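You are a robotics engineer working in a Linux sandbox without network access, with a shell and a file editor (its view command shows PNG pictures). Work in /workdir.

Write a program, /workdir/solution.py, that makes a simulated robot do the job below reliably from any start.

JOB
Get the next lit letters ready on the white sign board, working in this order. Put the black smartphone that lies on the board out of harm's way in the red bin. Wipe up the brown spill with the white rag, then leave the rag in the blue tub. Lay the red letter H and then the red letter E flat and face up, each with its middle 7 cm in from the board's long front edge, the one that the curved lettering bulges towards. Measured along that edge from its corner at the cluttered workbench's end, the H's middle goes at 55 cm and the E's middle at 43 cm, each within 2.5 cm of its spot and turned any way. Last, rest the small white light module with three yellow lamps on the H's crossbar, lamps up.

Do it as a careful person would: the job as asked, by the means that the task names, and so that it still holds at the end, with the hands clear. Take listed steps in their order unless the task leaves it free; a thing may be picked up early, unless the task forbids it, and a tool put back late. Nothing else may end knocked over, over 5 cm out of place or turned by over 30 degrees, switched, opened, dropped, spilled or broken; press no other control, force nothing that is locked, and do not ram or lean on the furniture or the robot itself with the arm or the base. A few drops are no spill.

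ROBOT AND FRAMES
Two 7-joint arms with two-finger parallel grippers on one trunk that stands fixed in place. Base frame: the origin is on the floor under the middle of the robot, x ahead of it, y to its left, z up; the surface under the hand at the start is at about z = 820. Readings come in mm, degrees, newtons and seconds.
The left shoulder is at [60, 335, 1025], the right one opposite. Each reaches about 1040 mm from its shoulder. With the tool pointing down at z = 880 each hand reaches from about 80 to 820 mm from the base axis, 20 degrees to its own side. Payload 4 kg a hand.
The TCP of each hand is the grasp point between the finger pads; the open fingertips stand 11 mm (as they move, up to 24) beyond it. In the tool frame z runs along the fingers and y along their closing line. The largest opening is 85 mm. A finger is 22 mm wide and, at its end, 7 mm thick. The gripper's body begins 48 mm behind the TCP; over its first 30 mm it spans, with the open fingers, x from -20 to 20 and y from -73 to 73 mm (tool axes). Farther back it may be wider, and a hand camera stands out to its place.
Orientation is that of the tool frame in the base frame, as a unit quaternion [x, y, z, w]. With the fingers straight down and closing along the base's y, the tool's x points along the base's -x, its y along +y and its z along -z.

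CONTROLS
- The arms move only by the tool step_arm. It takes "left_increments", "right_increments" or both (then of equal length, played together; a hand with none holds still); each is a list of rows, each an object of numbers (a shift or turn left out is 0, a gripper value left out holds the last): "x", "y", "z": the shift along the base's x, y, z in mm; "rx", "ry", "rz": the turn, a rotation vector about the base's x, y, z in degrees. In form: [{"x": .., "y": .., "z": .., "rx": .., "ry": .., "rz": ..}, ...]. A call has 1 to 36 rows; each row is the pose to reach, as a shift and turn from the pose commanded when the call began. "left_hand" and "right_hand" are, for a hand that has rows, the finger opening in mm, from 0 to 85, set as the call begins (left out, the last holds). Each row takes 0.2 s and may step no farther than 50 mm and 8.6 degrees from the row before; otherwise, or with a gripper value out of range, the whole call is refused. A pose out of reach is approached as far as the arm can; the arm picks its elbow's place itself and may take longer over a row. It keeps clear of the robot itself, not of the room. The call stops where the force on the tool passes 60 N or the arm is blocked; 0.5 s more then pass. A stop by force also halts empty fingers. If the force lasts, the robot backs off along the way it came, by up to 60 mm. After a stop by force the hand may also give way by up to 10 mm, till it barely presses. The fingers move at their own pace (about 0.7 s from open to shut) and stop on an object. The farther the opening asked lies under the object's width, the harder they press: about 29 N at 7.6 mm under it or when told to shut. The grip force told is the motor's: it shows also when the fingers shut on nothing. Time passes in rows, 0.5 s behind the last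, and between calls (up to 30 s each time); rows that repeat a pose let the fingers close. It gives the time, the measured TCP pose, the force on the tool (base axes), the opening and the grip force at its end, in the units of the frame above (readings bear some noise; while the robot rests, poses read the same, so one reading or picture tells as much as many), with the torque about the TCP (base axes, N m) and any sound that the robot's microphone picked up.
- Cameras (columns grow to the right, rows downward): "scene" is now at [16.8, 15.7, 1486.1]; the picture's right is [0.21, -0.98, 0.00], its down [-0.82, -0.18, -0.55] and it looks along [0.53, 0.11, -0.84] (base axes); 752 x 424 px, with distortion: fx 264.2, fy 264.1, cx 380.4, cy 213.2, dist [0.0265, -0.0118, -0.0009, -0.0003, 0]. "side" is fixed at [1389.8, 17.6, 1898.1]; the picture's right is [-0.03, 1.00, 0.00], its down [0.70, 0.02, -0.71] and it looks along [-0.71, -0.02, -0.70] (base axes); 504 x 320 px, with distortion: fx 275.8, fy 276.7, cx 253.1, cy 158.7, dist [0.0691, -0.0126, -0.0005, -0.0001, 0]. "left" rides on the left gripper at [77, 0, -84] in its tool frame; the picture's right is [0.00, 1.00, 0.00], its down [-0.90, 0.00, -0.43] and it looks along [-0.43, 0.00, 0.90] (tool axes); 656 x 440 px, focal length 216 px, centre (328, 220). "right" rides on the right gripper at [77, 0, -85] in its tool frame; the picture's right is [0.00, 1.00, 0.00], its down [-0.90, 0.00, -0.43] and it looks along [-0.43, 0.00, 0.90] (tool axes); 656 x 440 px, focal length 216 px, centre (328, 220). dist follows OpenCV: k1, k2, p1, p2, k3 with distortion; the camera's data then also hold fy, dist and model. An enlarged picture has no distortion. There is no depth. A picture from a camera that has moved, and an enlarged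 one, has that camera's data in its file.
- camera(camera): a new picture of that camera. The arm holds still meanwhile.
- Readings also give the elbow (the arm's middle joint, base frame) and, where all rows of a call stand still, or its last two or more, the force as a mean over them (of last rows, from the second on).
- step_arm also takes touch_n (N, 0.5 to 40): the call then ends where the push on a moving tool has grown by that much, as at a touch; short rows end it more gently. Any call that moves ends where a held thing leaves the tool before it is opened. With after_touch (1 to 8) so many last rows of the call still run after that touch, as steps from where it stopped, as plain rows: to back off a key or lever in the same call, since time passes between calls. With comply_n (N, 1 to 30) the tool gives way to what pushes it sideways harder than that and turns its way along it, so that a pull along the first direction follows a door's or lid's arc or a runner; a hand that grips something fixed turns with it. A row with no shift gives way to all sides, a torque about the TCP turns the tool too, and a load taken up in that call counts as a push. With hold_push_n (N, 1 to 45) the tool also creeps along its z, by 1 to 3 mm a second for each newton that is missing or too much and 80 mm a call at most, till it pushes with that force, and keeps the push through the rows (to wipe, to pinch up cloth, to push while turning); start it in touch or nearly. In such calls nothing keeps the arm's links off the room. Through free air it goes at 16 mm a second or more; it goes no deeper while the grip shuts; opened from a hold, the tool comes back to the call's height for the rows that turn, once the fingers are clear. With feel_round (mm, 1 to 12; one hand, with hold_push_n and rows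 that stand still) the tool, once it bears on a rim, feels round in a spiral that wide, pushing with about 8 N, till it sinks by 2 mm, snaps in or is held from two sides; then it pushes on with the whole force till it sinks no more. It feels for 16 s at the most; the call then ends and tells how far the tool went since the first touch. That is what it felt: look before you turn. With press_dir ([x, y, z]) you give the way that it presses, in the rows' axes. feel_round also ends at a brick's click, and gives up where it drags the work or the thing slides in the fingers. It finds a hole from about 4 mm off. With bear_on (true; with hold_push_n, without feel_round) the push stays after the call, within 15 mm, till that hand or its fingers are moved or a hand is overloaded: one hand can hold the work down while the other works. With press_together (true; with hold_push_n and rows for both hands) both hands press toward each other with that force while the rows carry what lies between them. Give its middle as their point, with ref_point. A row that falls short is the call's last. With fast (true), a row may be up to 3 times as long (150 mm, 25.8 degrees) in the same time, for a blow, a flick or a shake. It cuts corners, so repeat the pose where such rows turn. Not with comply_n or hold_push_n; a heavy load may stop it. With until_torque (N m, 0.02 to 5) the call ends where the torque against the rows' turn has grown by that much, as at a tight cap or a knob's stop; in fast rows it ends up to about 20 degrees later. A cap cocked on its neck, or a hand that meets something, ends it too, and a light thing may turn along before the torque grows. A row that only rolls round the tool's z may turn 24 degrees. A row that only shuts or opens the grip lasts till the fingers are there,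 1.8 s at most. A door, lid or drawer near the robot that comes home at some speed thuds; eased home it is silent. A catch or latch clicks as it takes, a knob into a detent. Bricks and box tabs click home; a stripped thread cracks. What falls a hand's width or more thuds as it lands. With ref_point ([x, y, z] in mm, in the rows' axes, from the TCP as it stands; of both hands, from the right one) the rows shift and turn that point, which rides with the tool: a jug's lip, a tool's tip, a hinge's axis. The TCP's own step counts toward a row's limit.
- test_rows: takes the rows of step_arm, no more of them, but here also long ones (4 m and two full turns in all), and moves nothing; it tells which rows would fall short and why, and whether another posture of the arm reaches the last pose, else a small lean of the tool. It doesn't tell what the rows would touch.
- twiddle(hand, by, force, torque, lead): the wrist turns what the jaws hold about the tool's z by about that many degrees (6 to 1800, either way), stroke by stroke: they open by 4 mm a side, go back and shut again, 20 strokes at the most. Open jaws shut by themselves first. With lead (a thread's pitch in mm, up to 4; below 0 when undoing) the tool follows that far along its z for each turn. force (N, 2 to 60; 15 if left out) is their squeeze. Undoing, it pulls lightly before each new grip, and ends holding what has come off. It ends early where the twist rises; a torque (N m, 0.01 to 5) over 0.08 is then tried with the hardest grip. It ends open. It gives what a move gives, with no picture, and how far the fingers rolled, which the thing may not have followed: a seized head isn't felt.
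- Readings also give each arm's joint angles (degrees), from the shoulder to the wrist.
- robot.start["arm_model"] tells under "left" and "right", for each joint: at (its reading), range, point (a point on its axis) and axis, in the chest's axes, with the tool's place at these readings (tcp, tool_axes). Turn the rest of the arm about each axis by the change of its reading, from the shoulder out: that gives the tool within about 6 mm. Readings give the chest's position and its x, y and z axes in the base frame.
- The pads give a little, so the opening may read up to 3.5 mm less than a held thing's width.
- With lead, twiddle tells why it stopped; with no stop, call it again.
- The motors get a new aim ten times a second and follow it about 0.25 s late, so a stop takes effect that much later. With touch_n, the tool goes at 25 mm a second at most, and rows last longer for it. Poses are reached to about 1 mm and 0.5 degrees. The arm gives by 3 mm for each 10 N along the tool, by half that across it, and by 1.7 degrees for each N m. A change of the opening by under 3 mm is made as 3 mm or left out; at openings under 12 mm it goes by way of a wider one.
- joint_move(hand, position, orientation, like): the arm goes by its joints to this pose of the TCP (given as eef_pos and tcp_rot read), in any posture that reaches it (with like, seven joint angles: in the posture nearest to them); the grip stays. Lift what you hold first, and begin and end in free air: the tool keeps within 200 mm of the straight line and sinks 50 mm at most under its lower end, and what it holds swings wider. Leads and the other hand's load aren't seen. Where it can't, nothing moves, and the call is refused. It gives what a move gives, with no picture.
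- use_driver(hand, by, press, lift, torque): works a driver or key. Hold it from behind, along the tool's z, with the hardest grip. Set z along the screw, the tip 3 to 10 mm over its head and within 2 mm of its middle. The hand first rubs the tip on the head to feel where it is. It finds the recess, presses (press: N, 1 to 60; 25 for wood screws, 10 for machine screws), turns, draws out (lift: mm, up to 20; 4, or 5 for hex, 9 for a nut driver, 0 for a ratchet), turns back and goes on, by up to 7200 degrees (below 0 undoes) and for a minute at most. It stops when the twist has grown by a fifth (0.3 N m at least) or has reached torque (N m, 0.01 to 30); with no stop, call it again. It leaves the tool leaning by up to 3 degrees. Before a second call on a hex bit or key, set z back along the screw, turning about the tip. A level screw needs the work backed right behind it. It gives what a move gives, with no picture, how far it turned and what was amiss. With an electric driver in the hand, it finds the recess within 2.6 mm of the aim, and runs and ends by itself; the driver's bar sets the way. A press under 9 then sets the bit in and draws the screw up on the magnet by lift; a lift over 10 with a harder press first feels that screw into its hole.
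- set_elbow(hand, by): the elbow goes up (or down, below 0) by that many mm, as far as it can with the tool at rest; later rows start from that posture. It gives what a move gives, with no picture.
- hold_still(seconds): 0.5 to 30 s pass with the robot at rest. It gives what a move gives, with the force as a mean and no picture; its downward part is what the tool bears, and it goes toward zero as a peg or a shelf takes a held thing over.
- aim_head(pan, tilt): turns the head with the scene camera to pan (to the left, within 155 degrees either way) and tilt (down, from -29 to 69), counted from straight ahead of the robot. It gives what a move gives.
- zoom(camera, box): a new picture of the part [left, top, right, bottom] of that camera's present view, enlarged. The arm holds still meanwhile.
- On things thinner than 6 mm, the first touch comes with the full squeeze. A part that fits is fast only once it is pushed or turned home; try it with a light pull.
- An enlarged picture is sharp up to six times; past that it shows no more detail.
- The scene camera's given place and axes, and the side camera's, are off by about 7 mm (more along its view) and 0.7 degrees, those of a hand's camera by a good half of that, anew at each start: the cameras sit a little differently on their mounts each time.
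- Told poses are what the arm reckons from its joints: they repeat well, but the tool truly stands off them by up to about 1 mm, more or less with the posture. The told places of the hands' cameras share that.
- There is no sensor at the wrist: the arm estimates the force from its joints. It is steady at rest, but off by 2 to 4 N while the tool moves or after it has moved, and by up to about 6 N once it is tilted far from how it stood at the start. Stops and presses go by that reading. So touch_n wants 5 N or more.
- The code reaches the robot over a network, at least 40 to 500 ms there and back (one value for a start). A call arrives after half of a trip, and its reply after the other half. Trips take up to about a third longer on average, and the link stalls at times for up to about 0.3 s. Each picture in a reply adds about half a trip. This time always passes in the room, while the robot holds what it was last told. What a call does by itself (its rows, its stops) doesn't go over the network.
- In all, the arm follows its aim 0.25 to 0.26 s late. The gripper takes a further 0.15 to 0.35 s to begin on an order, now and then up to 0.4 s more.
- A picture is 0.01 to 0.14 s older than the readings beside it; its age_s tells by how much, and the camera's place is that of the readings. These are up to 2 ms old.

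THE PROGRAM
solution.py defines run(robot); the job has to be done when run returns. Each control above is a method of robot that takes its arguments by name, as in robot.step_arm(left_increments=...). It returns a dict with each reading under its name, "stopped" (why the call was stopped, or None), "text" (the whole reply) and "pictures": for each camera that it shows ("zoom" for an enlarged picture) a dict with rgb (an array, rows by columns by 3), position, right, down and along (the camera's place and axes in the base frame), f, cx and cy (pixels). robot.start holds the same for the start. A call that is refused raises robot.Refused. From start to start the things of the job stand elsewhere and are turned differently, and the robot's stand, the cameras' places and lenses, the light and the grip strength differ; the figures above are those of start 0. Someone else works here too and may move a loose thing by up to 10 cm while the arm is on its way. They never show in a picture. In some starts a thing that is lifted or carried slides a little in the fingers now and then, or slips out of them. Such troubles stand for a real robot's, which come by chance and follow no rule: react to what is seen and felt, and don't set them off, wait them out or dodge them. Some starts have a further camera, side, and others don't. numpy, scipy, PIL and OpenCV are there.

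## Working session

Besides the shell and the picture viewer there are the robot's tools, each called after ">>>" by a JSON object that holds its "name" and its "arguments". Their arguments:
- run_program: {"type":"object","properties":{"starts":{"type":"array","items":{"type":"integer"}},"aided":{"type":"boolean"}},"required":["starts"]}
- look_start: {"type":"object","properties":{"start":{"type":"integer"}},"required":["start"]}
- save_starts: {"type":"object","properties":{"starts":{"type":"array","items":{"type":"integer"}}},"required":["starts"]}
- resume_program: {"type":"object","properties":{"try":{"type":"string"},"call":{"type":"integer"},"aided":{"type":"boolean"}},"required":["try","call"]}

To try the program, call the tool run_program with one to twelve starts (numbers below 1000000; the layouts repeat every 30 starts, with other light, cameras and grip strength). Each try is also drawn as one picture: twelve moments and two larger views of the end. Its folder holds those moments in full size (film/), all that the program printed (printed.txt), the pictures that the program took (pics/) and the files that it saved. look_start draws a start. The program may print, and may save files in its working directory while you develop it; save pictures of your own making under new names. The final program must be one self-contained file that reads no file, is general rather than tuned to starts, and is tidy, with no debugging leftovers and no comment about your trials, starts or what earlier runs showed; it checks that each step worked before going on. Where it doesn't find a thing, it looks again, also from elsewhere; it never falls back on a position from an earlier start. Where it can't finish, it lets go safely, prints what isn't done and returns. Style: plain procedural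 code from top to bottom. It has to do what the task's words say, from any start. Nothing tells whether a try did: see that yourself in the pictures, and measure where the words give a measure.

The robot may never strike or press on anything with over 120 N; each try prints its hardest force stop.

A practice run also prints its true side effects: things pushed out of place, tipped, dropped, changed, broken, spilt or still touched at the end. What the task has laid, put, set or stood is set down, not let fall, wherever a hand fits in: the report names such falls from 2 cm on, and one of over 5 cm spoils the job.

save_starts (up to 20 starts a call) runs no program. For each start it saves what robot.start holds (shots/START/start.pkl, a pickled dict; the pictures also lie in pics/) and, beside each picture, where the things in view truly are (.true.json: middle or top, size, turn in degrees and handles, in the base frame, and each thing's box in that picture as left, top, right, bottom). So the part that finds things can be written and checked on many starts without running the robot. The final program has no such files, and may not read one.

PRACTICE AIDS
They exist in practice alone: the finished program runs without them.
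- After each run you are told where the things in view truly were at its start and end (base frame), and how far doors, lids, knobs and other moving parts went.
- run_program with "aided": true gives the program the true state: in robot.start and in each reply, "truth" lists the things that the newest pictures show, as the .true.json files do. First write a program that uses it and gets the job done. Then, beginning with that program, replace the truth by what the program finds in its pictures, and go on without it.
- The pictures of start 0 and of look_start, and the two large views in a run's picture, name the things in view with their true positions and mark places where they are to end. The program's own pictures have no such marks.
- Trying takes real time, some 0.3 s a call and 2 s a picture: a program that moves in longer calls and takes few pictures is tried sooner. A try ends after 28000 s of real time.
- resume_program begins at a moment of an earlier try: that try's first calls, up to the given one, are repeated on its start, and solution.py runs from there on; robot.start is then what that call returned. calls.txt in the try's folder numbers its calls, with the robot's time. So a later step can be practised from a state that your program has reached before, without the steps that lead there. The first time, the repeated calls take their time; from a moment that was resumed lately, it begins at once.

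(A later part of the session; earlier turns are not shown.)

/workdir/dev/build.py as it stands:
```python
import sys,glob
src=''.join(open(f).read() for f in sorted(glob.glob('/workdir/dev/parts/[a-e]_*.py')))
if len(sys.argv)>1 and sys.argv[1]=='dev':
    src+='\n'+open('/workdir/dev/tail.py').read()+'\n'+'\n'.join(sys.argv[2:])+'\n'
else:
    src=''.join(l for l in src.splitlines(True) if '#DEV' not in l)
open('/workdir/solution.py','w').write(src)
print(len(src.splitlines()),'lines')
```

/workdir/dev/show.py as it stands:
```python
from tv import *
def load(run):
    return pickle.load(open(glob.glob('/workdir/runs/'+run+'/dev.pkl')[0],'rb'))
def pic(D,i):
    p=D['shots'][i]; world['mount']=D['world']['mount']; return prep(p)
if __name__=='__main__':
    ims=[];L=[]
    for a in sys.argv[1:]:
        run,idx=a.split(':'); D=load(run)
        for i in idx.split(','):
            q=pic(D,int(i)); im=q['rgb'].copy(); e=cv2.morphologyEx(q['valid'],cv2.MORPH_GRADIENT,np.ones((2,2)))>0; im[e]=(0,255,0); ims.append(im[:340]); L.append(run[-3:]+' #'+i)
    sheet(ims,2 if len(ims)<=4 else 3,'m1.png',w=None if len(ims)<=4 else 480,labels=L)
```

```bash
cd /workdir/dev; ls; ls ../runs | tail -30; cat endview.py; python3 endview.py 039
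```

```text
base.py
binmeas.py
build.py
calib.py
col.py
data.py
dry.new
dry.new2
dry.out
dry.py
dry2.py
ed.py
endview.py
exp1.py
exp2.py
fix1.py
fix2.py
fix3.py
fix4.py
fix5.py
fix6.py
geo.py
grid.py
hook2.py
hook3.py
hook4.py
hook_rag.py
lay.py
m1.png
m2.png
maps.pkl
mc.py
meas2.py
mkresume.py
mont.py
parts
parts_old
parts_v1
parts_v2
parts_v3
parts_v4
parts_v5
plotlay.py
res.py
short.py
show.py
summ.py
t2.py
t3.py
t4.py
t5.py
tail.py
tp.py
tph.pkl
tph.py
trest.py
tv.out
tv.py
tw.py
033_start507
033_start509
034_start501
035_start365
035_start394
035_start504
036_start500
036_start501
036_start503
036_start506
036_start508
036_start509
037_start502
037_start504
038_start500
038_start501
038_start506
038_start509
039_start510
039_start511
039_start512
039_start513
039_start514
039_start515
039_start516
039_start517
039_start518
039_start519
039_start520
039_start521
# per run: spill before / after (contrast stretched) and the last close picture
from show import *
runs=sorted(glob.glob('/workdir/runs/'+sys.argv[1]+'*/dev.pkl')); ims=[]
for f in runs:
    D=pickle.load(open(f,'rb')); mid=D['world']['spill'].mean(0); g=grid_over(mid-130,mid+130,1.3)
    I=[i for i,p in enumerate(D['shots']) if p['held']=='rag' and 'tub' not in p['tag']]
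    row=[]
    for i in (I[0],len(D['shots'])-1):
        q=pic(D,i); im=np.dstack([top_view(dict(q,c=q['rgb'][...,k].astype(np.float32)),('c',),g)[0] for k in range(3)])
        w=np.median(im.reshape(-1,3),0); gr=(im/w).mean(2,keepdims=True); row.append(np.clip((gr+3*(im/w-gr))*190,0,255))
    q=pic(D,len(D['shots'])-2); c=project(q,np.array([[*D['world']['at']['H'][:2],830.]]))[0].astype(int)
    pad=cv2.copyMakeBorder(q['rgb'],100,100,100,100,0); row.append(cv2.resize(pad[c[1]+30:c[1]+170,c[0]+30:c[0]+170],(200,200)))
    im=np.hstack([cv2.resize(np.asarray(r,np.float32),(200,200)) for r in row]).astype(np.uint8); cv2.putText(im,f.split('start')[1].split('/')[0],(3,14),0,.5,(0,0,255),2); ims.append(im)
while len(ims)%3: ims.append(np.zeros_like(ims[0]))
cv2.imwrite('m1.png',np.vstack([np.hstack(ims[i:i+3]) for i in range(0,len(ims),3)])[...,::-1])
```

View /workdir/dev/m1.png

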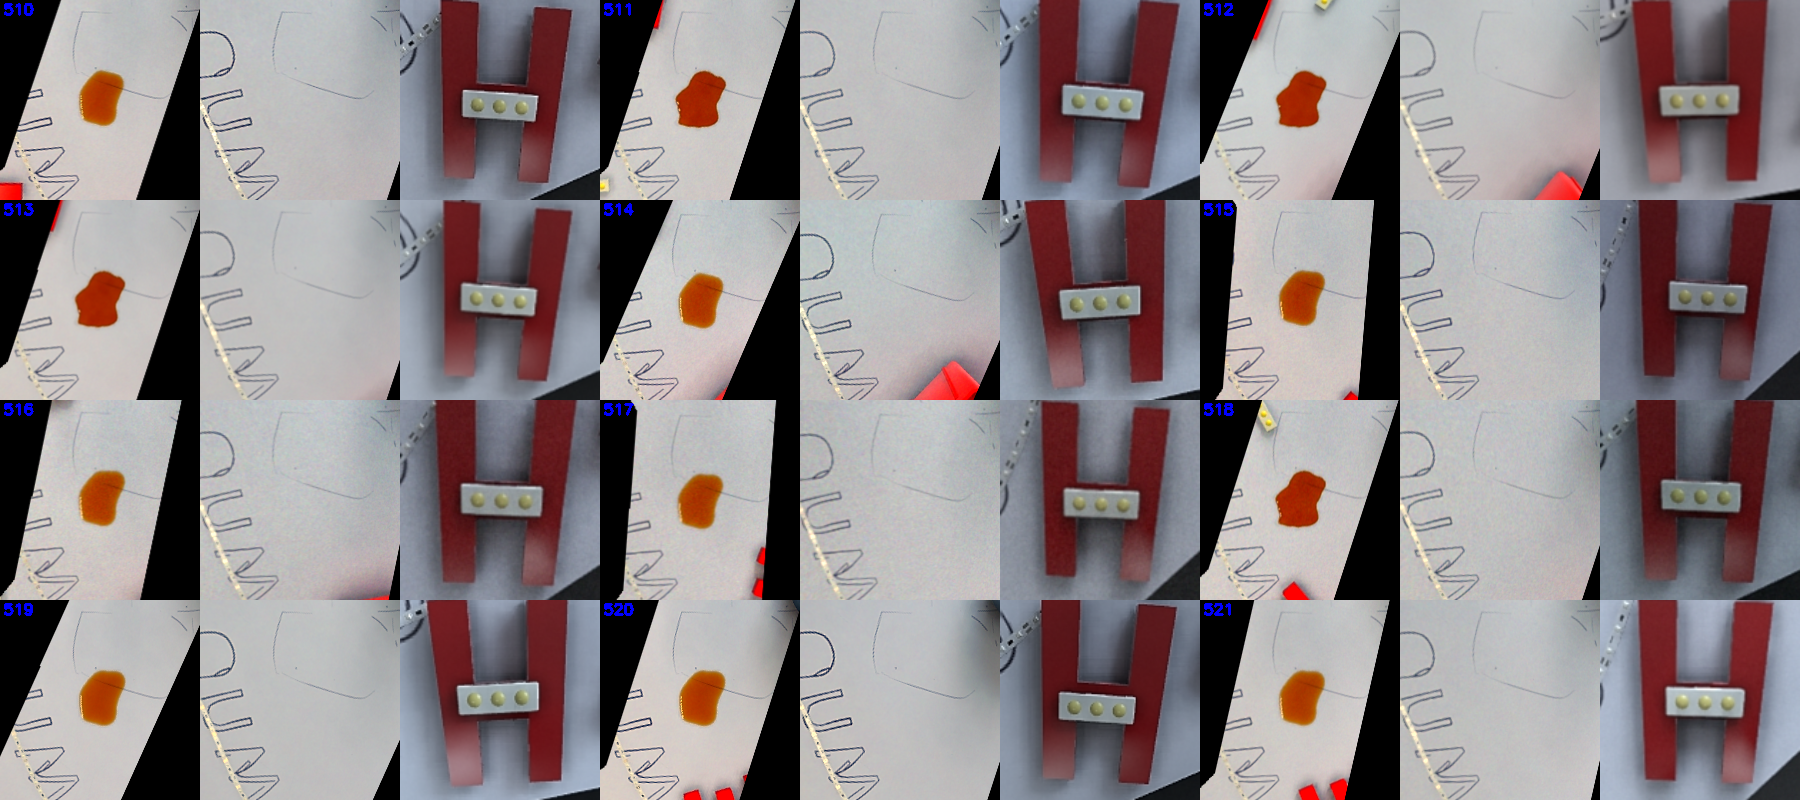

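```bash
cd /workdir/dev; cat ../runs/039_start513/log.txt | cut -c1-220 | head -150; ls ../runs/039_start513
```

```text
== get the arms ready t=0
== find the things t=12
calibrated True [-1.9  1.5 -9.2 -0.   0.1 -0.3] [ 179.25063844 -309.19901844   90.08438343]
  #6 phone [701 439 123]  [0.92, 0.92, 0.42] 
  #6 tub [669 241   0]  [0.95, 0.17] 
  #6 bin [628 725 232]  [0.96, 0.96, 0.96] 
  #6 H [280 670   0]  [0.84, 0.6, 0.42] 
  #6 E [225 429   0]  [0.88, 0.49, 0.41] 
  #6 module [319 490 118]  [0.57, 0.19, 0.12] 
  #6 rag [504 249   0]  [0.73, 0.01, 0.0] 
== bring the bin within reach t=36
  #7 bin [628 725 232] moved 0 [0.98, 0.98, 0.98] 
== lay a rest for the phone t=56
  #8 phone [703 439 124] moved 2 [0.92, 0.92, 0.92] 
  #9 E [225 428   0] moved 1 [0.91, 0.9, 0.46] 
  moved? E [0.5 0.3 0.3] 0.94 0.94
E (0, 4.5, 0, 0, 56, 76, 0, -6) level -0.5
  moved? E [1.  0.5 0.6] 0.93 0.93
  opening 56.2
E set down 0.2 [371. 340. 841.  17.  -6.   0.]
  #12 E [371 335 378] moved 1 [0.91, 0.91, 0.44] 
== put the phone in the bin t=91
  #13 bin [628 725 232] moved 0 [0.98, 0.98, 0.98] 
  floor covered 0.0
  #14 H UNSEEN  [] 
  #14 E [371 335  17] moved 1 [0.91, 0.91, 0.35] 
  #14 phone [703 438 123] moved 1 [0.92, 0.92, 0.92] 
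  moved? phone [ 0.4 -0.2 -0.2] 0.86 0.86
phone (-8, 0, 0, 180, 74, 85, 0, 0) level -0.2
  moved? phone [0. 0. 0.] 0.87 0.87
  opening 74.2
phone set down 4.0 [378. 337. 845.  17.  -0.   0.]
  #17 H [280 671   0] moved 1 [0.94, 0.4, 0.0] 
  #17 E UNSEEN  [0.32, 0.32, 0.32] 
  #17 phone [373 335 197] moved 2 [0.88, 0.88, 0.88] 
  moved? phone [ 0.6  0.6 -0.6] 0.88 0.88
phone (-8, 0, -10, 180, 74, 85, 0, 0) level -0.3
  moved? phone [ 0.4  0.6 -0.5] 0.88 0.88
  opening 73.4
  moved? bin [2.4 3.3 0. ] 0.96 0.96
in bin [ 0.2  0.3 -0.2 -0.1  0.1  0.1] [618. 712. 839.  52.  -0.   0.]
  narrowed 65.9
  #21 bin [629 725 232] moved 1 [0.86, 0.86, 0.86] 
  floor covered 0.32
== put the bin back t=166
== wipe up the spill t=166
  #22 module [319 489 118] moved 0 [0.82, 0.27, 0.27] 
  #23 E [371 335  18] moved 1 [0.91, 0.91, 0.46] 
  #24 rag [506 249   0] moved 2 [0.65] 
  moved? rag [0.5 0.5 0. ] 0.65 0.64
rag (0, 0, 0, 0, 7, 60, 0, 0) level 2.8
  opening 7.2
  left [10284, 9068, 5896, 1740] 0.02 9064 222.4
  left [2908, 1204, 280, 0] 0.02 1192 255.1
  left [0, 0, 0, 0] 0.02 0 280.7
== leave the rag in the tub t=281
  #30 tub [670 240   0] moved 2 [0.99] 
in tub [ 0.1  0.2 -0.1 -0.4 -0.6 -0. ]
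  #31 tub [671 241   0] moved 1 [0.66] 
  tub covered 0.56
== lay the H t=298
  #32 H [280 670   0] moved 1 [0.91, 0.35, 0.34] 
  #33 E [371 335  18] moved 0 [0.91, 0.91, 0.46] 
  #34 H [280 670   0] moved 1 [0.83, 0.34, 0.31] 
  moved? H [-0.3  0.   0.3] 0.93 0.93
H (0, 0, 0, 0, 70, 85, 0, -2) level -0.4
  moved? H [0.  0.  0.6] 0.93 0.93
  opening 69.8
Trouble: the H is no longer in the fingers.
  #37 H [328 345 161] moved 37 [0.74, 0.41, 0.26] 
  #38 E [371 336  17] moved 1 [0.73, 0.39, 0.38] 
  #39 H [324 344 161] moved 4 [0.68, 0.43, 0.3] 
  moved? H [ 1.6 -0.3  0. ] 0.62 0.62
H (0, 0, 0, 180, 70, 85, 0, -2) level 0.5
  moved? H [ 1.6  0.3 -3.1] 0.4 0.41
Trouble: the H has been moved.
  #42 H [327 343 161] moved 3 [0.75, 0.27, 0.27] 
  #43 E [371 336 737] moved 0 [0.72, 0.72, 0.39] 
  #44 H [324 344 161] moved 3 [0.68, 0.43, 0.31] 
  moved? H [ 1.3 -0.3  0. ] 0.63 0.62
H (0, 0, 0, 180, 70, 85, 0, -2) level 0.3
  moved? H [ 2.1  0.  -3.8] 0.39 0.41
Trouble: the H has been moved.
  #47 H [327 343 161] moved 3 [0.75, 0.28, 0.27] 
  #48 E [371 336  17] moved 0 [0.72, 0.72, 0.39] 
  #49 H [324 344 160] moved 3 [0.69, 0.42, 0.3] 
  moved? H [1. 0. 0.] 0.62 0.62
H (0, 0, 0, 180, 70, 85, 0, -2) level 0.5
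  moved? H [ 2.1  0.3 -2.5] 0.39 0.41
  opening 70.6
H set down 5.5 [249. 241. 837. -30.  -2.   0.]
  #52 H [252 241 150] moved 3 [0.93, 0.57, 0.35] 
== lay the E t=401
  #53 E [371 335  18] moved 1 [0.92, 0.59, 0.0] 
  #54 E [371 335  18] moved 0 [0.9, 0.47, 0.39] 
  moved? E [-0.3  0.   0.3] 0.92 0.92
E (0, 4.5, 0, 0, 56, 76, 0, 0) level -0.2
  moved? E [0.  0.5 0.6] 0.91 0.91
  opening 56.2
E set down 0.0 [252. 124. 840. -50.  -0.  -0.]
  #57 E [250 121 310] moved 1 [0.93, 0.54, 0.29] 
== rest the module on the H t=429
  #58 H [252 241 150] moved 0 [0.93, 0.48, 0.41] 
  #59 E [250 121 310] moved 0 [0.93, 0.54, 0.29] 
  #60 module [319 490 118] moved 0 [0.83, 0.28, 0.27] 
  #60 H UNSEEN  [] 
  #61 H UNSEEN  [] 
  #61 E UNSEEN  [] 
  #61 module [319 489 118] moved 0 [0.77, 0.27, 0.26] 
  moved? module [0.  0.2 0.6] 0.78 0.79
module (0, 0, 0, 0, 15, 36, 0, 0) level 0.9
  moved? module [-0.2  0.2  0. ] 0.72 0.72
  opening 15.1
  moved? H [-0.8 -0.8  0. ] 0.87 0.91
module set down 1.9 [252. 241. 854.  60.  -0.   0.]
  #65 E [250 121 310] moved 0 [0.93, 0.39, 0.33] 
  #66 module [254 242  59] moved 2 [0.84, 0.29, 0.29] 
  #66 H [252 241 150] moved 0 [0.76, 0.47, 0.42] 
== put the bin back t=475
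The job is done.
end t=479
calls.txt
dev.pkl
film
film.png
log.txt
pics
printed.txt
solution.py
```

```bash
cd /workdir/dev; python3 build.py; wc -l ../solution.py; sed -n 1,520p ../solution.py
```

```text
1374 lines
1374 ../solution.py
"""Tidy the sign board and lay out the letters H and E and the light module, with the left arm and its camera.

Lengths are in mm and angles in degrees, in the base frame.
A place is (x, y, yaw) on the board. A pose of the tool is (x, y, z, yaw, pitch, roll): yaw is the heading of the
camera's side of the hand, and with pitch and roll 0 the fingers point straight down.
A step that goes wrong raises RuntimeError; the hand is then freed and the step is tried anew.
"""
from collections import namedtuple
from functools import cache, partial

import cv2
import numpy as np
from scipy.optimize import least_squares
from scipy.spatial import cKDTree
from scipy.spatial.transform import Rotation

BOARD_Z = 820.0
BOARD_SIZE = (1400.0, 950.0)
THINGS = ("phone", "tub", "bin", "H", "E", "module", "rag")
SPOTS = {"H": (550.0, 70.0), "E": (430.0, 70.0)}

SHOULDER = np.array([60.0, 335.0, 1025.0])
UPPER_ARM, FOREARM, WRIST_TO_TCP = 421.0, 314.0, 309.5
WRIST_REACH = (250.0, 729.0)
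WRIST_BEND = 112.0
CLEARANCE = 15.0
ELBOW_ROOM = 65.0
RIGHT_HAND_ASIDE = (400, -560, 1200)
SURVEY = [(330, 720, 1090, 90, 10, 0), (430, 540, 1090, 75, 5, 0), (540, 520, 1180, 20, 35, 0),
          (520, 350, 1120, 0, 10, 0), (330, 320, 1000, 0, 0, 0), (380, 300, 1060, -90, 0, 0),
          (330, -60, 1150, -100, 30, 0)]

# Each thing is a set of upright blocks: middle x, y, half length, half width, corner radius, bottom, top.
# Its x axis runs along its long side. "marks" are the blocks that bear its colour, if not all do; "foot" scales the
# outline at the board; "turns" is the period of the outline, and "spin" the step between turns that look much alike;
# "least" is the merit from which it counts as seen; "leeway" is the shift from which it counts as moved;
# "hover" gives the heights from which it is looked at as the hand comes down on it.
SHAPES = {
    "phone": dict(colour="black", turns=180, foot=1.0, least=0.65, leeway=8, hover=(130, 30),
                  blocks=[(0, 0, 77, 37, 11, 1, 9)], marks=[(0, 0, 74.5, 35.5, 11, 1, 9)]),
    "tub": dict(colour="blue", turns=10, foot=0.8, least=0.5, blocks=[(0, 0, 69, 69, 69, 0, 47)]),
    "bin": dict(colour="red", turns=360, spin=45, foot=0.955, least=0.6, leeway=9, hover=(50,),
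                blocks=[(0, 0, 115, 74, 3, 0, 4), (113, 0, 2, 74, 0, 0, 68), (-113, 0, 2, 74, 0, 0, 125),
                        (-105, 0, 6, 70, 0, 100, 110), (0, 72, 115, 2, 0, 0, 125), (0, -72, 115, 2, 0, 0, 125),
                        (113, 69, 2, 5, 0, 0, 125), (113, -69, 2, 5, 0, 0, 125)]),
    "H": dict(colour="red", turns=180, foot=1.0, least=0.62, leeway=4, hover=(85, 25),
              blocks=[(0, 25, 50, 10, 0, 0, 10), (0, -25, 50, 10, 0, 0, 10), (0, 0, 10, 35, 0, 0, 10)]),
    "E": dict(colour="red", turns=360, foot=1.0, least=0.72, leeway=4, hover=(85, 25),
              blocks=[(0, 22, 50, 10.5, 0, 0, 10), (40, 0, 10, 32.5, 0, 0, 10), (-40, 0, 10, 32.5, 0, 0, 10),
                      (0, 4.5, 10, 28, 0, 0, 10)]),
    "module": dict(colour="yellow", turns=180, foot=1.0, least=0.27, leeway=4, hover=(70, 25),
                   blocks=[(0, 0, 22, 7.5, 0, 0, 5)], marks=[(x, 0, 4, 4, 4, 5, 6) for x in (-13, 0, 13)]),
    "module's back": dict(colour="cream", turns=180, foot=1.0, least=0.62, blocks=[(0, 0, 22, 7.5, 0, 0, 5)]),
    "rag": dict(colour="cream", turns=10, foot=1.0, least=0.27, leeway=15, hover=(125, 50),
                blocks=[(0, 0, 50, 50, 50, 0, 25)], marks=[(0, 0, 52, 52, 52, 5, 12)]),
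}

# Where the fingertips take a thing, in its own axes: the tool's yaw and pitch there, the width between the fingers,
# how far they open beforehand, and how much less sure this hold is than the best one.
# The phone is taken behind its middle, since its side button sits just ahead of it.
Grip = namedtuple("Grip", "x y z yaw width opening drawback pitch", defaults=(0, 0))
GRIPS = {
    "phone": [Grip(-8, 0, 0, 0, 74, 85), Grip(-22, 0, 0, 0, 74, 85, 3), Grip(-36, 0, 0, 0, 74, 85, 6)],
    "bin": [Grip(x, y, 103, 0, 4, 30, abs(x) / 40) for x in (-70, -35, 0, 35, 70) for y in (-72, 72)],
    "H": [Grip(0, 0, 0, 0, 70, 85), Grip(0, 0, 0, 90, 20, 44, 3)]
    + [Grip(x, y, 0, 0, 20, 36, 6) for x in (-28, 28) for y in (-25, 25)],
    "E": [Grip(0, 4.5, 0, 0, 56, 76), Grip(0, -8, 0, 90, 20, 33, 3), Grip(40, -10, 0, 90, 20, 33, 6),
          Grip(-40, -10, 0, 90, 20, 33, 6)],
    "module": [Grip(0, 0, 0, 0, 15, 36), Grip(0, 0, 0, 90, 44, 62, 4)]
    + [Grip(x, 0, 0, 0, 15, 26, 5 + abs(x) / 4) for x in (-13, 0, 13)],
    "rag": [Grip(0, 0, 0, yaw, 7, 60) for yaw in range(0, 180, 30)],
}
# Taken by its ends with the first of these grips and set down with the second, the module is rolled a quarter turn.
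ROLLING_GRIPS = (Grip(0, 2.3, 0, 90, 44, 60, pitch=55), Grip(0, 7, 0, 90, 44, 60, pitch=-35))

# What is known during a run; run() tells what its entries mean.
world = {}


# ---------------------------------------------------------------- geometry

def unit(angle):
    return np.array([np.cos(np.radians(angle)), np.sin(np.radians(angle))])


def heading(vector):
    return np.degrees(np.arctan2(vector[1], vector[0]))


def wrap(angle, period=360):
    return (angle + period / 2) % period - period / 2


def turned(xy, angle):
    c, s = unit(angle)
    return np.asarray(xy, float) @ np.array([[c, s], [-s, c]])


def apart(a, b):
    return np.hypot(a[0] - b[0], a[1] - b[1])


def ramp(value, low, high):
    return np.clip((value - low) / (high - low), 0, 1)


def height_of(name):
    return max(block[6] for block in SHAPES[name]["blocks"])


def hull_points(name, block):
    """Points round the bottom and the top of one block of a thing, in the thing's own axes."""
    x, y, half_x, half_y, radius, bottom, top = block
    angles = np.radians(np.arange(7.5, 360, 15) if radius > 3 else np.arange(45, 360, 90))
    out = np.stack([np.cos(angles), np.sin(angles)], 1)
    ring = (x, y) + np.sign(out) * (half_x - radius, half_y - radius) + radius * out
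    scales = np.interp([bottom, top], [0, height_of(name)], [SHAPES[name]["foot"], 1])
    return np.vstack([np.c_[ring * s, np.full(len(ring), BOARD_Z + z)] for s, z in zip(scales, (bottom, top))])


def placed(points, place):
    """Points given in a thing's own axes, in the base frame."""
    return np.c_[turned(points[:, :2], place[2]) + place[:2], points[:, 2:]]


def top_points(name, place):
    """Points all over the upper faces of a thing that stands at that place."""
    points = []
    for x, y, half_x, half_y, radius, _, top in SHAPES[name]["blocks"]:
        lines = [np.linspace(-half, half, int(half / 3) + 2) for half in (half_x, half_y)]
        face = np.stack(np.meshgrid(*lines), -1).reshape(-1, 2)
        beyond = np.maximum(np.abs(face) - (half_x - radius, half_y - radius), 0)
        face = face[np.linalg.norm(beyond, axis=1) <= radius + 1]
        points.append(np.c_[face + (x, y), np.full(len(face), BOARD_Z + top)])
    return placed(np.vstack(points), place)


def room_from(points, others):
    """How far each point lies from the nearest of the others, as seen from above."""
    return cKDTree(others[:, :2]).query(np.asarray(points)[..., :2])[0]


def distance_to(name, points):
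    """How near a thing comes to any of these points."""
    return room_from(points, top_points(name, world["at"][name])).min()


def bearing(xy):
    """The heading of a point as seen from the shoulder."""
    return heading(xy[:2] - SHOULDER[:2])


def attitude(pose):
    return Rotation.from_euler("ZYX", [pose[3], -pose[4], 180 + pose[5]], degrees=True)


def pose_of(position, rotation):
    yaw, pitch, roll = rotation.as_euler("ZYX", degrees=True)
    return np.array([*position, yaw, -pitch, wrap(roll - 180)])


def raised(pose, by):
    return pose + (0, 0, by, 0, 0, 0)


def in_reach(positions, fingers):
    """Whether the arm, elbow up, gets the TCP to each of these positions with the fingers pointing that way."""
    wrists = positions - WRIST_TO_TCP * fingers - SHOULDER
    stretch = np.linalg.norm(wrists, axis=1)
    at_wrist = np.arccos(np.clip((stretch ** 2 + FOREARM ** 2 - UPPER_ARM ** 2) / (2 * stretch * FOREARM), -1, 1))
    slope = np.arcsin(wrists[:, 2] / stretch) - at_wrist
    forearms = np.c_[(np.cos(slope) * unit(heading(wrists.T))).T, np.sin(slope)]
    within = (stretch > WRIST_REACH[0]) & (stretch < WRIST_REACH[1])
    return within & ((forearms * fingers).sum(1) > unit(WRIST_BEND)[0])


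def leaning(pose, pivot=0.0):
    """The pose, tilted about a point that far behind the TCP by just as much as the arm needs, and that angle."""
    angles = np.array(sorted(np.arange(-20, 50, 0.5), key=abs))
    tilts = Rotation.from_rotvec(np.outer(angles, [*unit(bearing(pose) - 90), 0]), degrees=True)
    fingers = attitude(pose).apply([0, 0, 1])
    positions = pose[:3] + pivot * (tilts.apply(fingers) - fingers)
    for i in np.nonzero(in_reach(positions, tilts.apply(fingers)))[0]:
        return pose_of(positions[i], tilts[i] * attitude(pose)), abs(angles[i])
    return pose, np.inf


# ---------------------------------------------------------------- the hand

def tool_pose():
    return pose_of(world["now"]["left_eef_pos"], Rotation.from_quat(world["now"]["left_tcp_rot"]))


def tip(opening):
    """How far the fingertips stand beyond the TCP."""
    return np.interp(opening, (0, 15, 30, 50, 60, 74, 85), (24, 24.4, 23.8, 21.2, 19, 15.2, 11))


def grip_pose(place, grip, level=0.0):
    """The pose at which the fingers hold a thing that lies at that place, that high above the board."""
    z = BOARD_Z + level + grip.z + 11 * abs(unit(grip.pitch)[1])
    pose = np.array([*(place[:2] + turned((grip.x, grip.y), place[2])), z, place[2] + grip.yaw, grip.pitch, 0])
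    pose[:3] -= attitude(pose).apply([0, 0, tip(grip.width)])
    return pose


def hand_boxes(opening):
    """Boxes (low and high corner, in the tool's axes) round the fingers, their links, knuckles, camera and wrist."""
    half, end, wide = opening / 2, tip(opening), 63 + opening / 8.5
    return np.array([[(-11, half, -40), (11, half + 7, end)], [(-11, -half - 7, -40), (11, -half, end)],
                     [(-14, half, -40), (14, half + 26, end - 34)], [(-14, -half - 26, -40), (14, -half, end - 34)],
                     [(-20, -wide, -90), (20, wide, -35)], [(35, -22, -150), (106, 22, -75)],
                     [(-65, -45, -310), (45, 45, -100)]])


def load_box(name, grip):
    """A box in the tool's axes round a thing that is held with that grip."""
    if name == "rag":
        return np.array([[(-50, -50, 10), (50, 50, 65)]])
    pose = grip_pose(np.zeros(3), grip)
    points = np.vstack([hull_points(name, block) for block in SHAPES[name]["blocks"]])
    points = attitude(pose).inv().apply(points - pose[:3])
    return np.array([[points.min(0), points.max(0)]])


def present_boxes():
    """Boxes round the hand as it is now, with the one round its load first."""
    hand = hand_boxes(world["now"]["left_opening"])
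    return np.vstack([load_box(*world["held"]), hand]) if world["held"] else hand


def obstacles(*but):
    """Points on the tops of the clutter and of all things but the named ones."""
    return np.vstack([world["clutter"]] + [top_points(name, at) for name, at in world["at"].items() if name not in but])


def gap(pose, boxes, points):
    """The least distance between boxes that ride on the tool and the points."""
    points = points[np.abs(points[:, :2] - pose[:2]).max(1) < 200]
    local = attitude(pose).inv().apply(points - pose[:3]) if len(points) else points
    outside = np.maximum(boxes[:, :1] - local, local - boxes[:, 1:])
    return np.linalg.norm(np.maximum(outside, 0), axis=2).min(initial=50)

# ---------------------------------------------------------------- pictures

def unhidden(picture, pose, boxes):
    """The part of a hand camera picture that the boxes, which ride on the tool, do not hide."""
    valid = np.ones(picture["rgb"].shape[:2], np.uint8)
    for box in boxes:
        corners = attitude(pose).apply(np.stack(np.meshgrid(*box.T), -1).reshape(-1, 3)) + pose[:3]
        cv2.fillConvexPoly(valid, cv2.convexHull(project(picture, corners).astype(np.int32)), 0)
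    valid[320:] = 0
    return cv2.erode(valid, np.ones((15, 15))).astype(np.float32)


def prepare(picture, valid):
    """Split a hand camera picture into soft colour maps, judged against the white of the board."""
    rgb = picture["rgb"].astype(np.float32)
    clear = rgb[valid > 0]
    lightness = clear.min(1)
    white = np.median(clear[lightness > 0.6 * np.percentile(lightness, 90)], axis=0)
    r, g, b = np.moveaxis(cv2.GaussianBlur(rgb, (0, 0), 0.8) / white.astype(np.float32) + 0.04, 2, 0)
    redness, warmth = np.log(r / g), np.log((r + g) / (2 * b))
    brown = ramp(np.log(g / b), 0.2, 0.35) * ramp(redness, 0.08, 0.16)
    red = ramp(redness, 0.2, 0.45) * (1 - brown)
    scarlet = red * ramp(np.log(g / b), -0.25, -0.1)
    blue = ramp(cv2.GaussianBlur(warmth, (0, 0), 1.5), -0.05, -0.12) * ramp(g, 0.7, 0.5)
    solid = np.maximum(ramp(g, 0.55, 0.35), red)
    tint = cv2.GaussianBlur(np.clip(warmth, -0.06, 0.12) * (1 - solid) * valid, (0, 0), 1.5)
    coarse = cv2.resize((128 + 1000 * tint[:250]).astype(np.uint8), None, fx=0.1, fy=0.1, interpolation=cv2.INTER_AREA)
    backdrop = cv2.medianBlur(cv2.copyMakeBorder(coarse, 15, 34, 15, 15, cv2.BORDER_REFLECT), 31)[15:-15, 15:-15]
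    tint -= (cv2.resize(backdrop.astype(np.float32), tint.shape[::-1]) - 127.5) / 1000
    return dict(
        picture, valid=valid, solid=solid, red=red, brown=brown, blue=blue, warmth=warmth, light=g, tint=tint,
        black=cv2.morphologyEx(solid * (1 - np.maximum(brown, scarlet)), cv2.MORPH_CLOSE, np.ones((5, 5))),
        yellow=ramp(warmth, 0.1, 0.3) * ramp(redness, 0.2, 0.1) * (1 - solid),
        cream=ramp(tint, 0.01, 0.03) * (1 - solid))


def camera_of(picture, mount=None):
    """Place and axes (right, down, along as columns) of the camera, with the error of its mount taken out."""
    mount = world["mount"] if mount is None else mount
    axes = np.array([picture["right"], picture["down"], picture["along"]], float).T
    return picture["position"] + axes @ mount[:3], axes @ Rotation.from_rotvec(mount[3:], degrees=True).as_matrix()


def project(picture, points):
    """The pixels at which these points of the base frame appear."""
    position, axes = camera_of(picture)
    seen = (points - position) @ axes
    pixels = picture["f"] * seen[..., :2] / np.maximum(seen[..., 2:], 1e-3) + (picture["cx"], picture["cy"]) - 0.5
    return np.clip(pixels, -1e4, 1e4)


def on_board(picture, pixels, mount=None):
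    """The points of the board that these pixels show."""
    position, axes = camera_of(picture, mount)
    rays = np.c_[(pixels + 0.5 - (picture["cx"], picture["cy"])) / picture["f"], np.ones(len(pixels))] @ axes.T
    return (position + rays * (BOARD_Z - position[2]) / rays[:, 2:])[:, :2]


def grid_over(low, high, step):
    """Points of a map of the board whose columns run along x and whose rows run along y."""
    return np.stack(np.meshgrid(np.arange(low[0], high[0], step), np.arange(low[1], high[1], step)), -1)


def top_view(picture, layers, grid, height=0.0):
    """The named colour maps as seen from straight above, on the level of that height; 0 where nothing is seen."""
    points = np.dstack([grid, np.full(grid.shape[:2], BOARD_Z + height)])
    pixels = project(picture, points).astype(np.float32)
    return [cv2.remap(picture[layer] * picture["valid"], pixels, None, cv2.INTER_LINEAR) for layer in layers]


def fused_view(pictures, layer, grid, height=0.0):
    """The mean of a colour map over several pictures, in which the nearer ones count more, and where it is known."""
    total, weights = 0, 0
    for picture in pictures:
        colour, valid = top_view(picture, (layer, "valid"), grid, height)
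        position = camera_of(picture)[0]
        weight = (((grid - position[:2]) ** 2).sum(2) / 1e5 + (position[2] - BOARD_Z) ** 2 / 1e5) ** -2
        total, weights = total + weight * colour, weights + weight * valid
    return (total / np.maximum(weights, 1e-9)).astype(np.float32), weights > 0


def match_lettering(first, second, step, reach):
    """Pairs of grid indices at which two top views show the same bit of lettering."""
    (image_a, mask_a), (image_b, mask_b) = first, second
    corners = cv2.goodFeaturesToTrack(image_a, 60, 0.05, 14, mask=mask_a & mask_b, blockSize=15)
    half, search = 16, int(reach / step)
    wide = half + search
    pairs = []
    for u, v in [] if corners is None else corners[:, 0].astype(int):
        if min(u, v) < wide or v + wide >= image_a.shape[0] or u + wide >= image_a.shape[1]:
            continue
        score = cv2.matchTemplate(image_b[v - wide:v + wide + 1, u - wide:u + wide + 1],
                                  image_a[v - half:v + half + 1, u - half:u + half + 1], cv2.TM_CCOEFF_NORMED)
        _, best, _, (c, r) = cv2.minMaxLoc(score)
        if best > 0.7 and 0 < min(c, r) and max(c, r) < 2 * search:
            before, after = np.array([score[r, c - 1], score[r - 1, c]]), np.array([score[r, c + 1], score[r + 1, c]])
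            fine = 0.5 * (before - after) / (before + after - 2 * best - 1e-9)
            pairs.append([(u, v), np.array([u + c, v + r]) - search + fine])
    return np.array(pairs, float).reshape(-1, 2, 2)


def calibrate(pictures):
    """Find how the camera truly sits on the hand: the lettering must lie at the same place in all pictures."""
    step, low = 1.25, np.array([100.0, -300.0])
    grid = grid_over(low, (1000, 1000), step)
    world["mount"] = np.zeros(6)
    for reach in (20, 5):
        views = []
        for picture in pictures:
            paper = cv2.morphologyEx(1 - picture["solid"], cv2.MORPH_CLOSE, np.ones((5, 5))) > 0.5
            flat = cv2.erode((paper & (np.abs(cv2.blur(picture["warmth"], (7, 7))) < 0.05)).astype(np.float32), None)
            ink, usable = top_view(dict(picture, flat=flat), ("light", "flat"), grid)
            position = camera_of(picture)[0]
            usable = (usable > 0.9) & (np.linalg.norm(grid - position[:2], axis=2) < 1.2 * (position[2] - BOARD_Z))
            ink = (ink / (cv2.GaussianBlur(ink, (0, 0), 4) + 0.01) - 1) * usable
            views.append((cv2.GaussianBlur(ink, (0, 0), 1.2), cv2.erode(usable.astype(np.uint8), np.ones((25, 25)))))
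        matches = []
        for i, first in enumerate(pictures):
            for j, second in enumerate(pictures[:i]):
                pairs = low + step * match_lettering(views[i], views[j], step, reach)
                level = np.full(len(pairs), BOARD_Z)
                matches.append((first, project(first, np.c_[pairs[:, 0], level]),
                                second, project(second, np.c_[pairs[:, 1], level])))

        def misfit(mount):
            gaps = [(on_board(a, at_a, mount) - on_board(b, at_b, mount)).ravel() for a, at_a, b, at_b in matches]
            return np.concatenate(gaps + [mount / (10, 10, 16, 1.2, 1.2, 1.2)])

        result = least_squares(misfit, world["mount"], loss="soft_l1" if reach > 5 else "cauchy", f_scale=0.5)
        world["mount"] = result.x
    return len(result.fun) > 60 and np.median(np.abs(result.fun)) < 1.0


def straight_line(points):
    """A point and the direction of the line on which most of the points lie, and how many these are."""
    count = len(points)
    best = np.zeros(count, bool)
    for i in range(0, count - count // 4, 3):
        across = turned(points[i + count // 4] - points[i], 90)
        near = np.abs((points - points[i]) @ across) < 2.5 * np.linalg.norm(across)
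        best = near if near.sum() > best.sum() else best
    if best.sum() < 2:
        return np.zeros(2), np.zeros(2), 0
    middle = points[best].mean(0)
    return middle, np.linalg.svd(points[best] - middle, full_matrices=False)[2][0], best.sum()


def find_board(pictures):
    """The corner of the board at the workbench's end and the heading of its front edge from there, or None."""
    grid = grid_over((20, -650), (500, 700), 1.5)
    light, known = fused_view(pictures, "light", grid)
    white = cv2.morphologyEx((light > 0.6).astype(np.uint8), cv2.MORPH_OPEN, np.ones((9, 9)))
    _, labels, stats, _ = cv2.connectedComponentsWithStats(white)
    if len(stats) < 2:
        return None
    board = labels == 1 + np.argmax(stats[1:, cv2.CC_STAT_AREA])
    rows, columns = np.nonzero(board.any(1))[0], board.argmax(1)
    rows = rows[known[rows, np.maximum(columns[rows] - 5, 0)]]
    front, along, on_front = straight_line(grid[rows, columns[rows]])
    columns, rows = np.nonzero(board.any(0))[0], board.argmax(0)
    columns = columns[known[np.maximum(rows[columns] - 5, 0), columns]]
    along = along * np.sign(along[1])
    side = grid[rows[columns], columns]
    depth = (side - front) @ turned(along, -90)
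    end, inward, on_end = straight_line(side[(depth > 8) & (depth < 150)])
    if on_front < 200 or on_end < 40 or abs(inward @ along) > 0.5:
        return None
    run = np.linalg.solve(np.c_[along, inward], end - front)[0]
    return np.array([*(front + run * along), heading(along)])


def board_point(along, inward):
    """The point that lies that far along the front edge from its corner, and that far in from the edge."""
    corner = world["board"]
    return corner[:2] + turned((along, -inward), corner[2])


def spot_points():
    return np.array([board_point(*spot) for spot in SPOTS.values()])


def within_board(xy, margin=0.0):
    corner = world["board"]
    along, outward = np.moveaxis(turned(xy - corner[:2], -corner[2]), -1, 0)
    return (along > margin) & (along < BOARD_SIZE[0]) & (-outward > margin) & (-outward < BOARD_SIZE[1] - margin)


# ---------------------------------------------------------------- finding things

@cache
def looks_of(name):
    """Points round each of the parts that bear a thing's colour."""
    return [hull_points(name, block) for block in SHAPES[name].get("marks", SHAPES[name]["blocks"])]


def size_of(name):
    return np.abs(np.vstack(looks_of(name))[:, :2]).max()


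def draw(outlines, low, step, shape):
    """A map of the board, beginning at the point low, with these convex outlines filled in."""
    image = np.zeros(shape, np.uint8)
    for outline in outlines:
        corners = cv2.convexHull(np.round((outline - low) / step * 16).astype(np.int32))
        cv2.fillConvexPoly(image, corners, 255, cv2.LINE_AA, 4)
    return image.astype(np.float32) / 255


def shadows(parts, place, eye):
    """The outlines on the board's level that a thing's parts hide from the eye."""
    points = [placed(part, place) - eye for part in parts]
    return [eye[:2] + p[:, :2] * (BOARD_Z - eye[2]) / np.minimum(p[:, 2:], -20) for p in points]


def ring_round(image, width):
    """A band round a drawn shape, with a thin gap that allows for blur."""
    distance = cv2.distanceTransform((image < 0.5).astype(np.uint8), cv2.DIST_L2, 3)
    return ((distance > 0.3 * width) & (distance <= 1.3 * width)).astype(np.float32)


def rough_places(name, pictures, low, high):
    """The few places in that region at which the thing's outline best fits its colour."""
    parts, size = looks_of(name), size_of(name)
    step = max(size / 15, 1.5)
    grid = grid_over(low, high, step)
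    colour, _ = fused_view(pictures, SHAPES[name]["colour"], grid, parts[0][-1, 2] - BOARD_Z)
    half = int(1.6 * size / step)
    best, best_yaw = np.full(colour.shape, -1.0), np.zeros(colour.shape)
    for yaw in range(0, SHAPES[name]["turns"], 10):
        inside = draw([turned(part[:, :2], yaw) for part in parts], -half * step, step, (2 * half + 1,) * 2)
        ring = ring_round(inside, 2.5)
        score = cv2.filter2D(colour, -1, inside / inside.sum() - ring / ring.sum(), borderType=cv2.BORDER_CONSTANT)
        best_yaw[score > best] = yaw
        best = np.maximum(best, score)
    best[~within_board(grid, -10)] = -1
    places = []
    while len(places) < 3 and best.max() > 0.15:
        peak = np.unravel_index(best.argmax(), best.shape)
        places.append(np.array([*grid[peak], best_yaw[peak]]))
        best[np.linalg.norm(grid - grid[peak], axis=2) < size] = -1
    return places


def views_of(name, pictures, place, least_seen):
    """Top views round a thing from the three pictures that show it best."""
    parts, size = looks_of(name), size_of(name)
    views = []
    for picture in pictures:
        eye = camera_of(picture)[0]
        outlines = shadows(parts, place, eye)
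        low, high = np.vstack(outlines).min(0) - 0.7 * size, np.vstack(outlines).max(0) + 0.7 * size
        step = (high - low).max() / 200
        layers = (SHAPES[name]["colour"], "solid", "valid")
        colour, solid, valid = top_view(picture, layers, grid_over(low, high, step))
        inside = draw(outlines, low, step, valid.shape)
        seen = (inside * valid).sum() / inside.sum()
        if seen > least_seen:
            bare = valid - np.maximum(solid, colour)
            views.append(dict(weight=seen ** 4 / np.linalg.norm(eye - [*place[:2], BOARD_Z]) ** 2, eye=eye, low=low,
                              step=step, colour=colour, valid=valid,
                              gain=cv2.GaussianBlur(colour - bare, (0, 0), 1.5) / inside.sum()))
    return sorted(views, key=lambda view: -view["weight"])[:3]


def outline_in(view, name, place):
    return draw(shadows(looks_of(name), place, view["eye"]), view["low"], view["step"], view["valid"].shape)


def merit_at(name, views, place):
    """How much more of its colour there is within a thing's outline at that place than round it."""
    merits = []
    for view in views:
        inside = outline_in(view, name, place)
        areas = (inside, ring_round(inside, size_of(name) / 7 / view["step"]))
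        shares = [(area * view["colour"]).sum() / max((area * view["valid"]).sum(), 1) for area in areas]
        merits.append(shares[0] - shares[1])
    return np.average(merits, weights=[view["weight"] for view in views]) if views else 0.0
```

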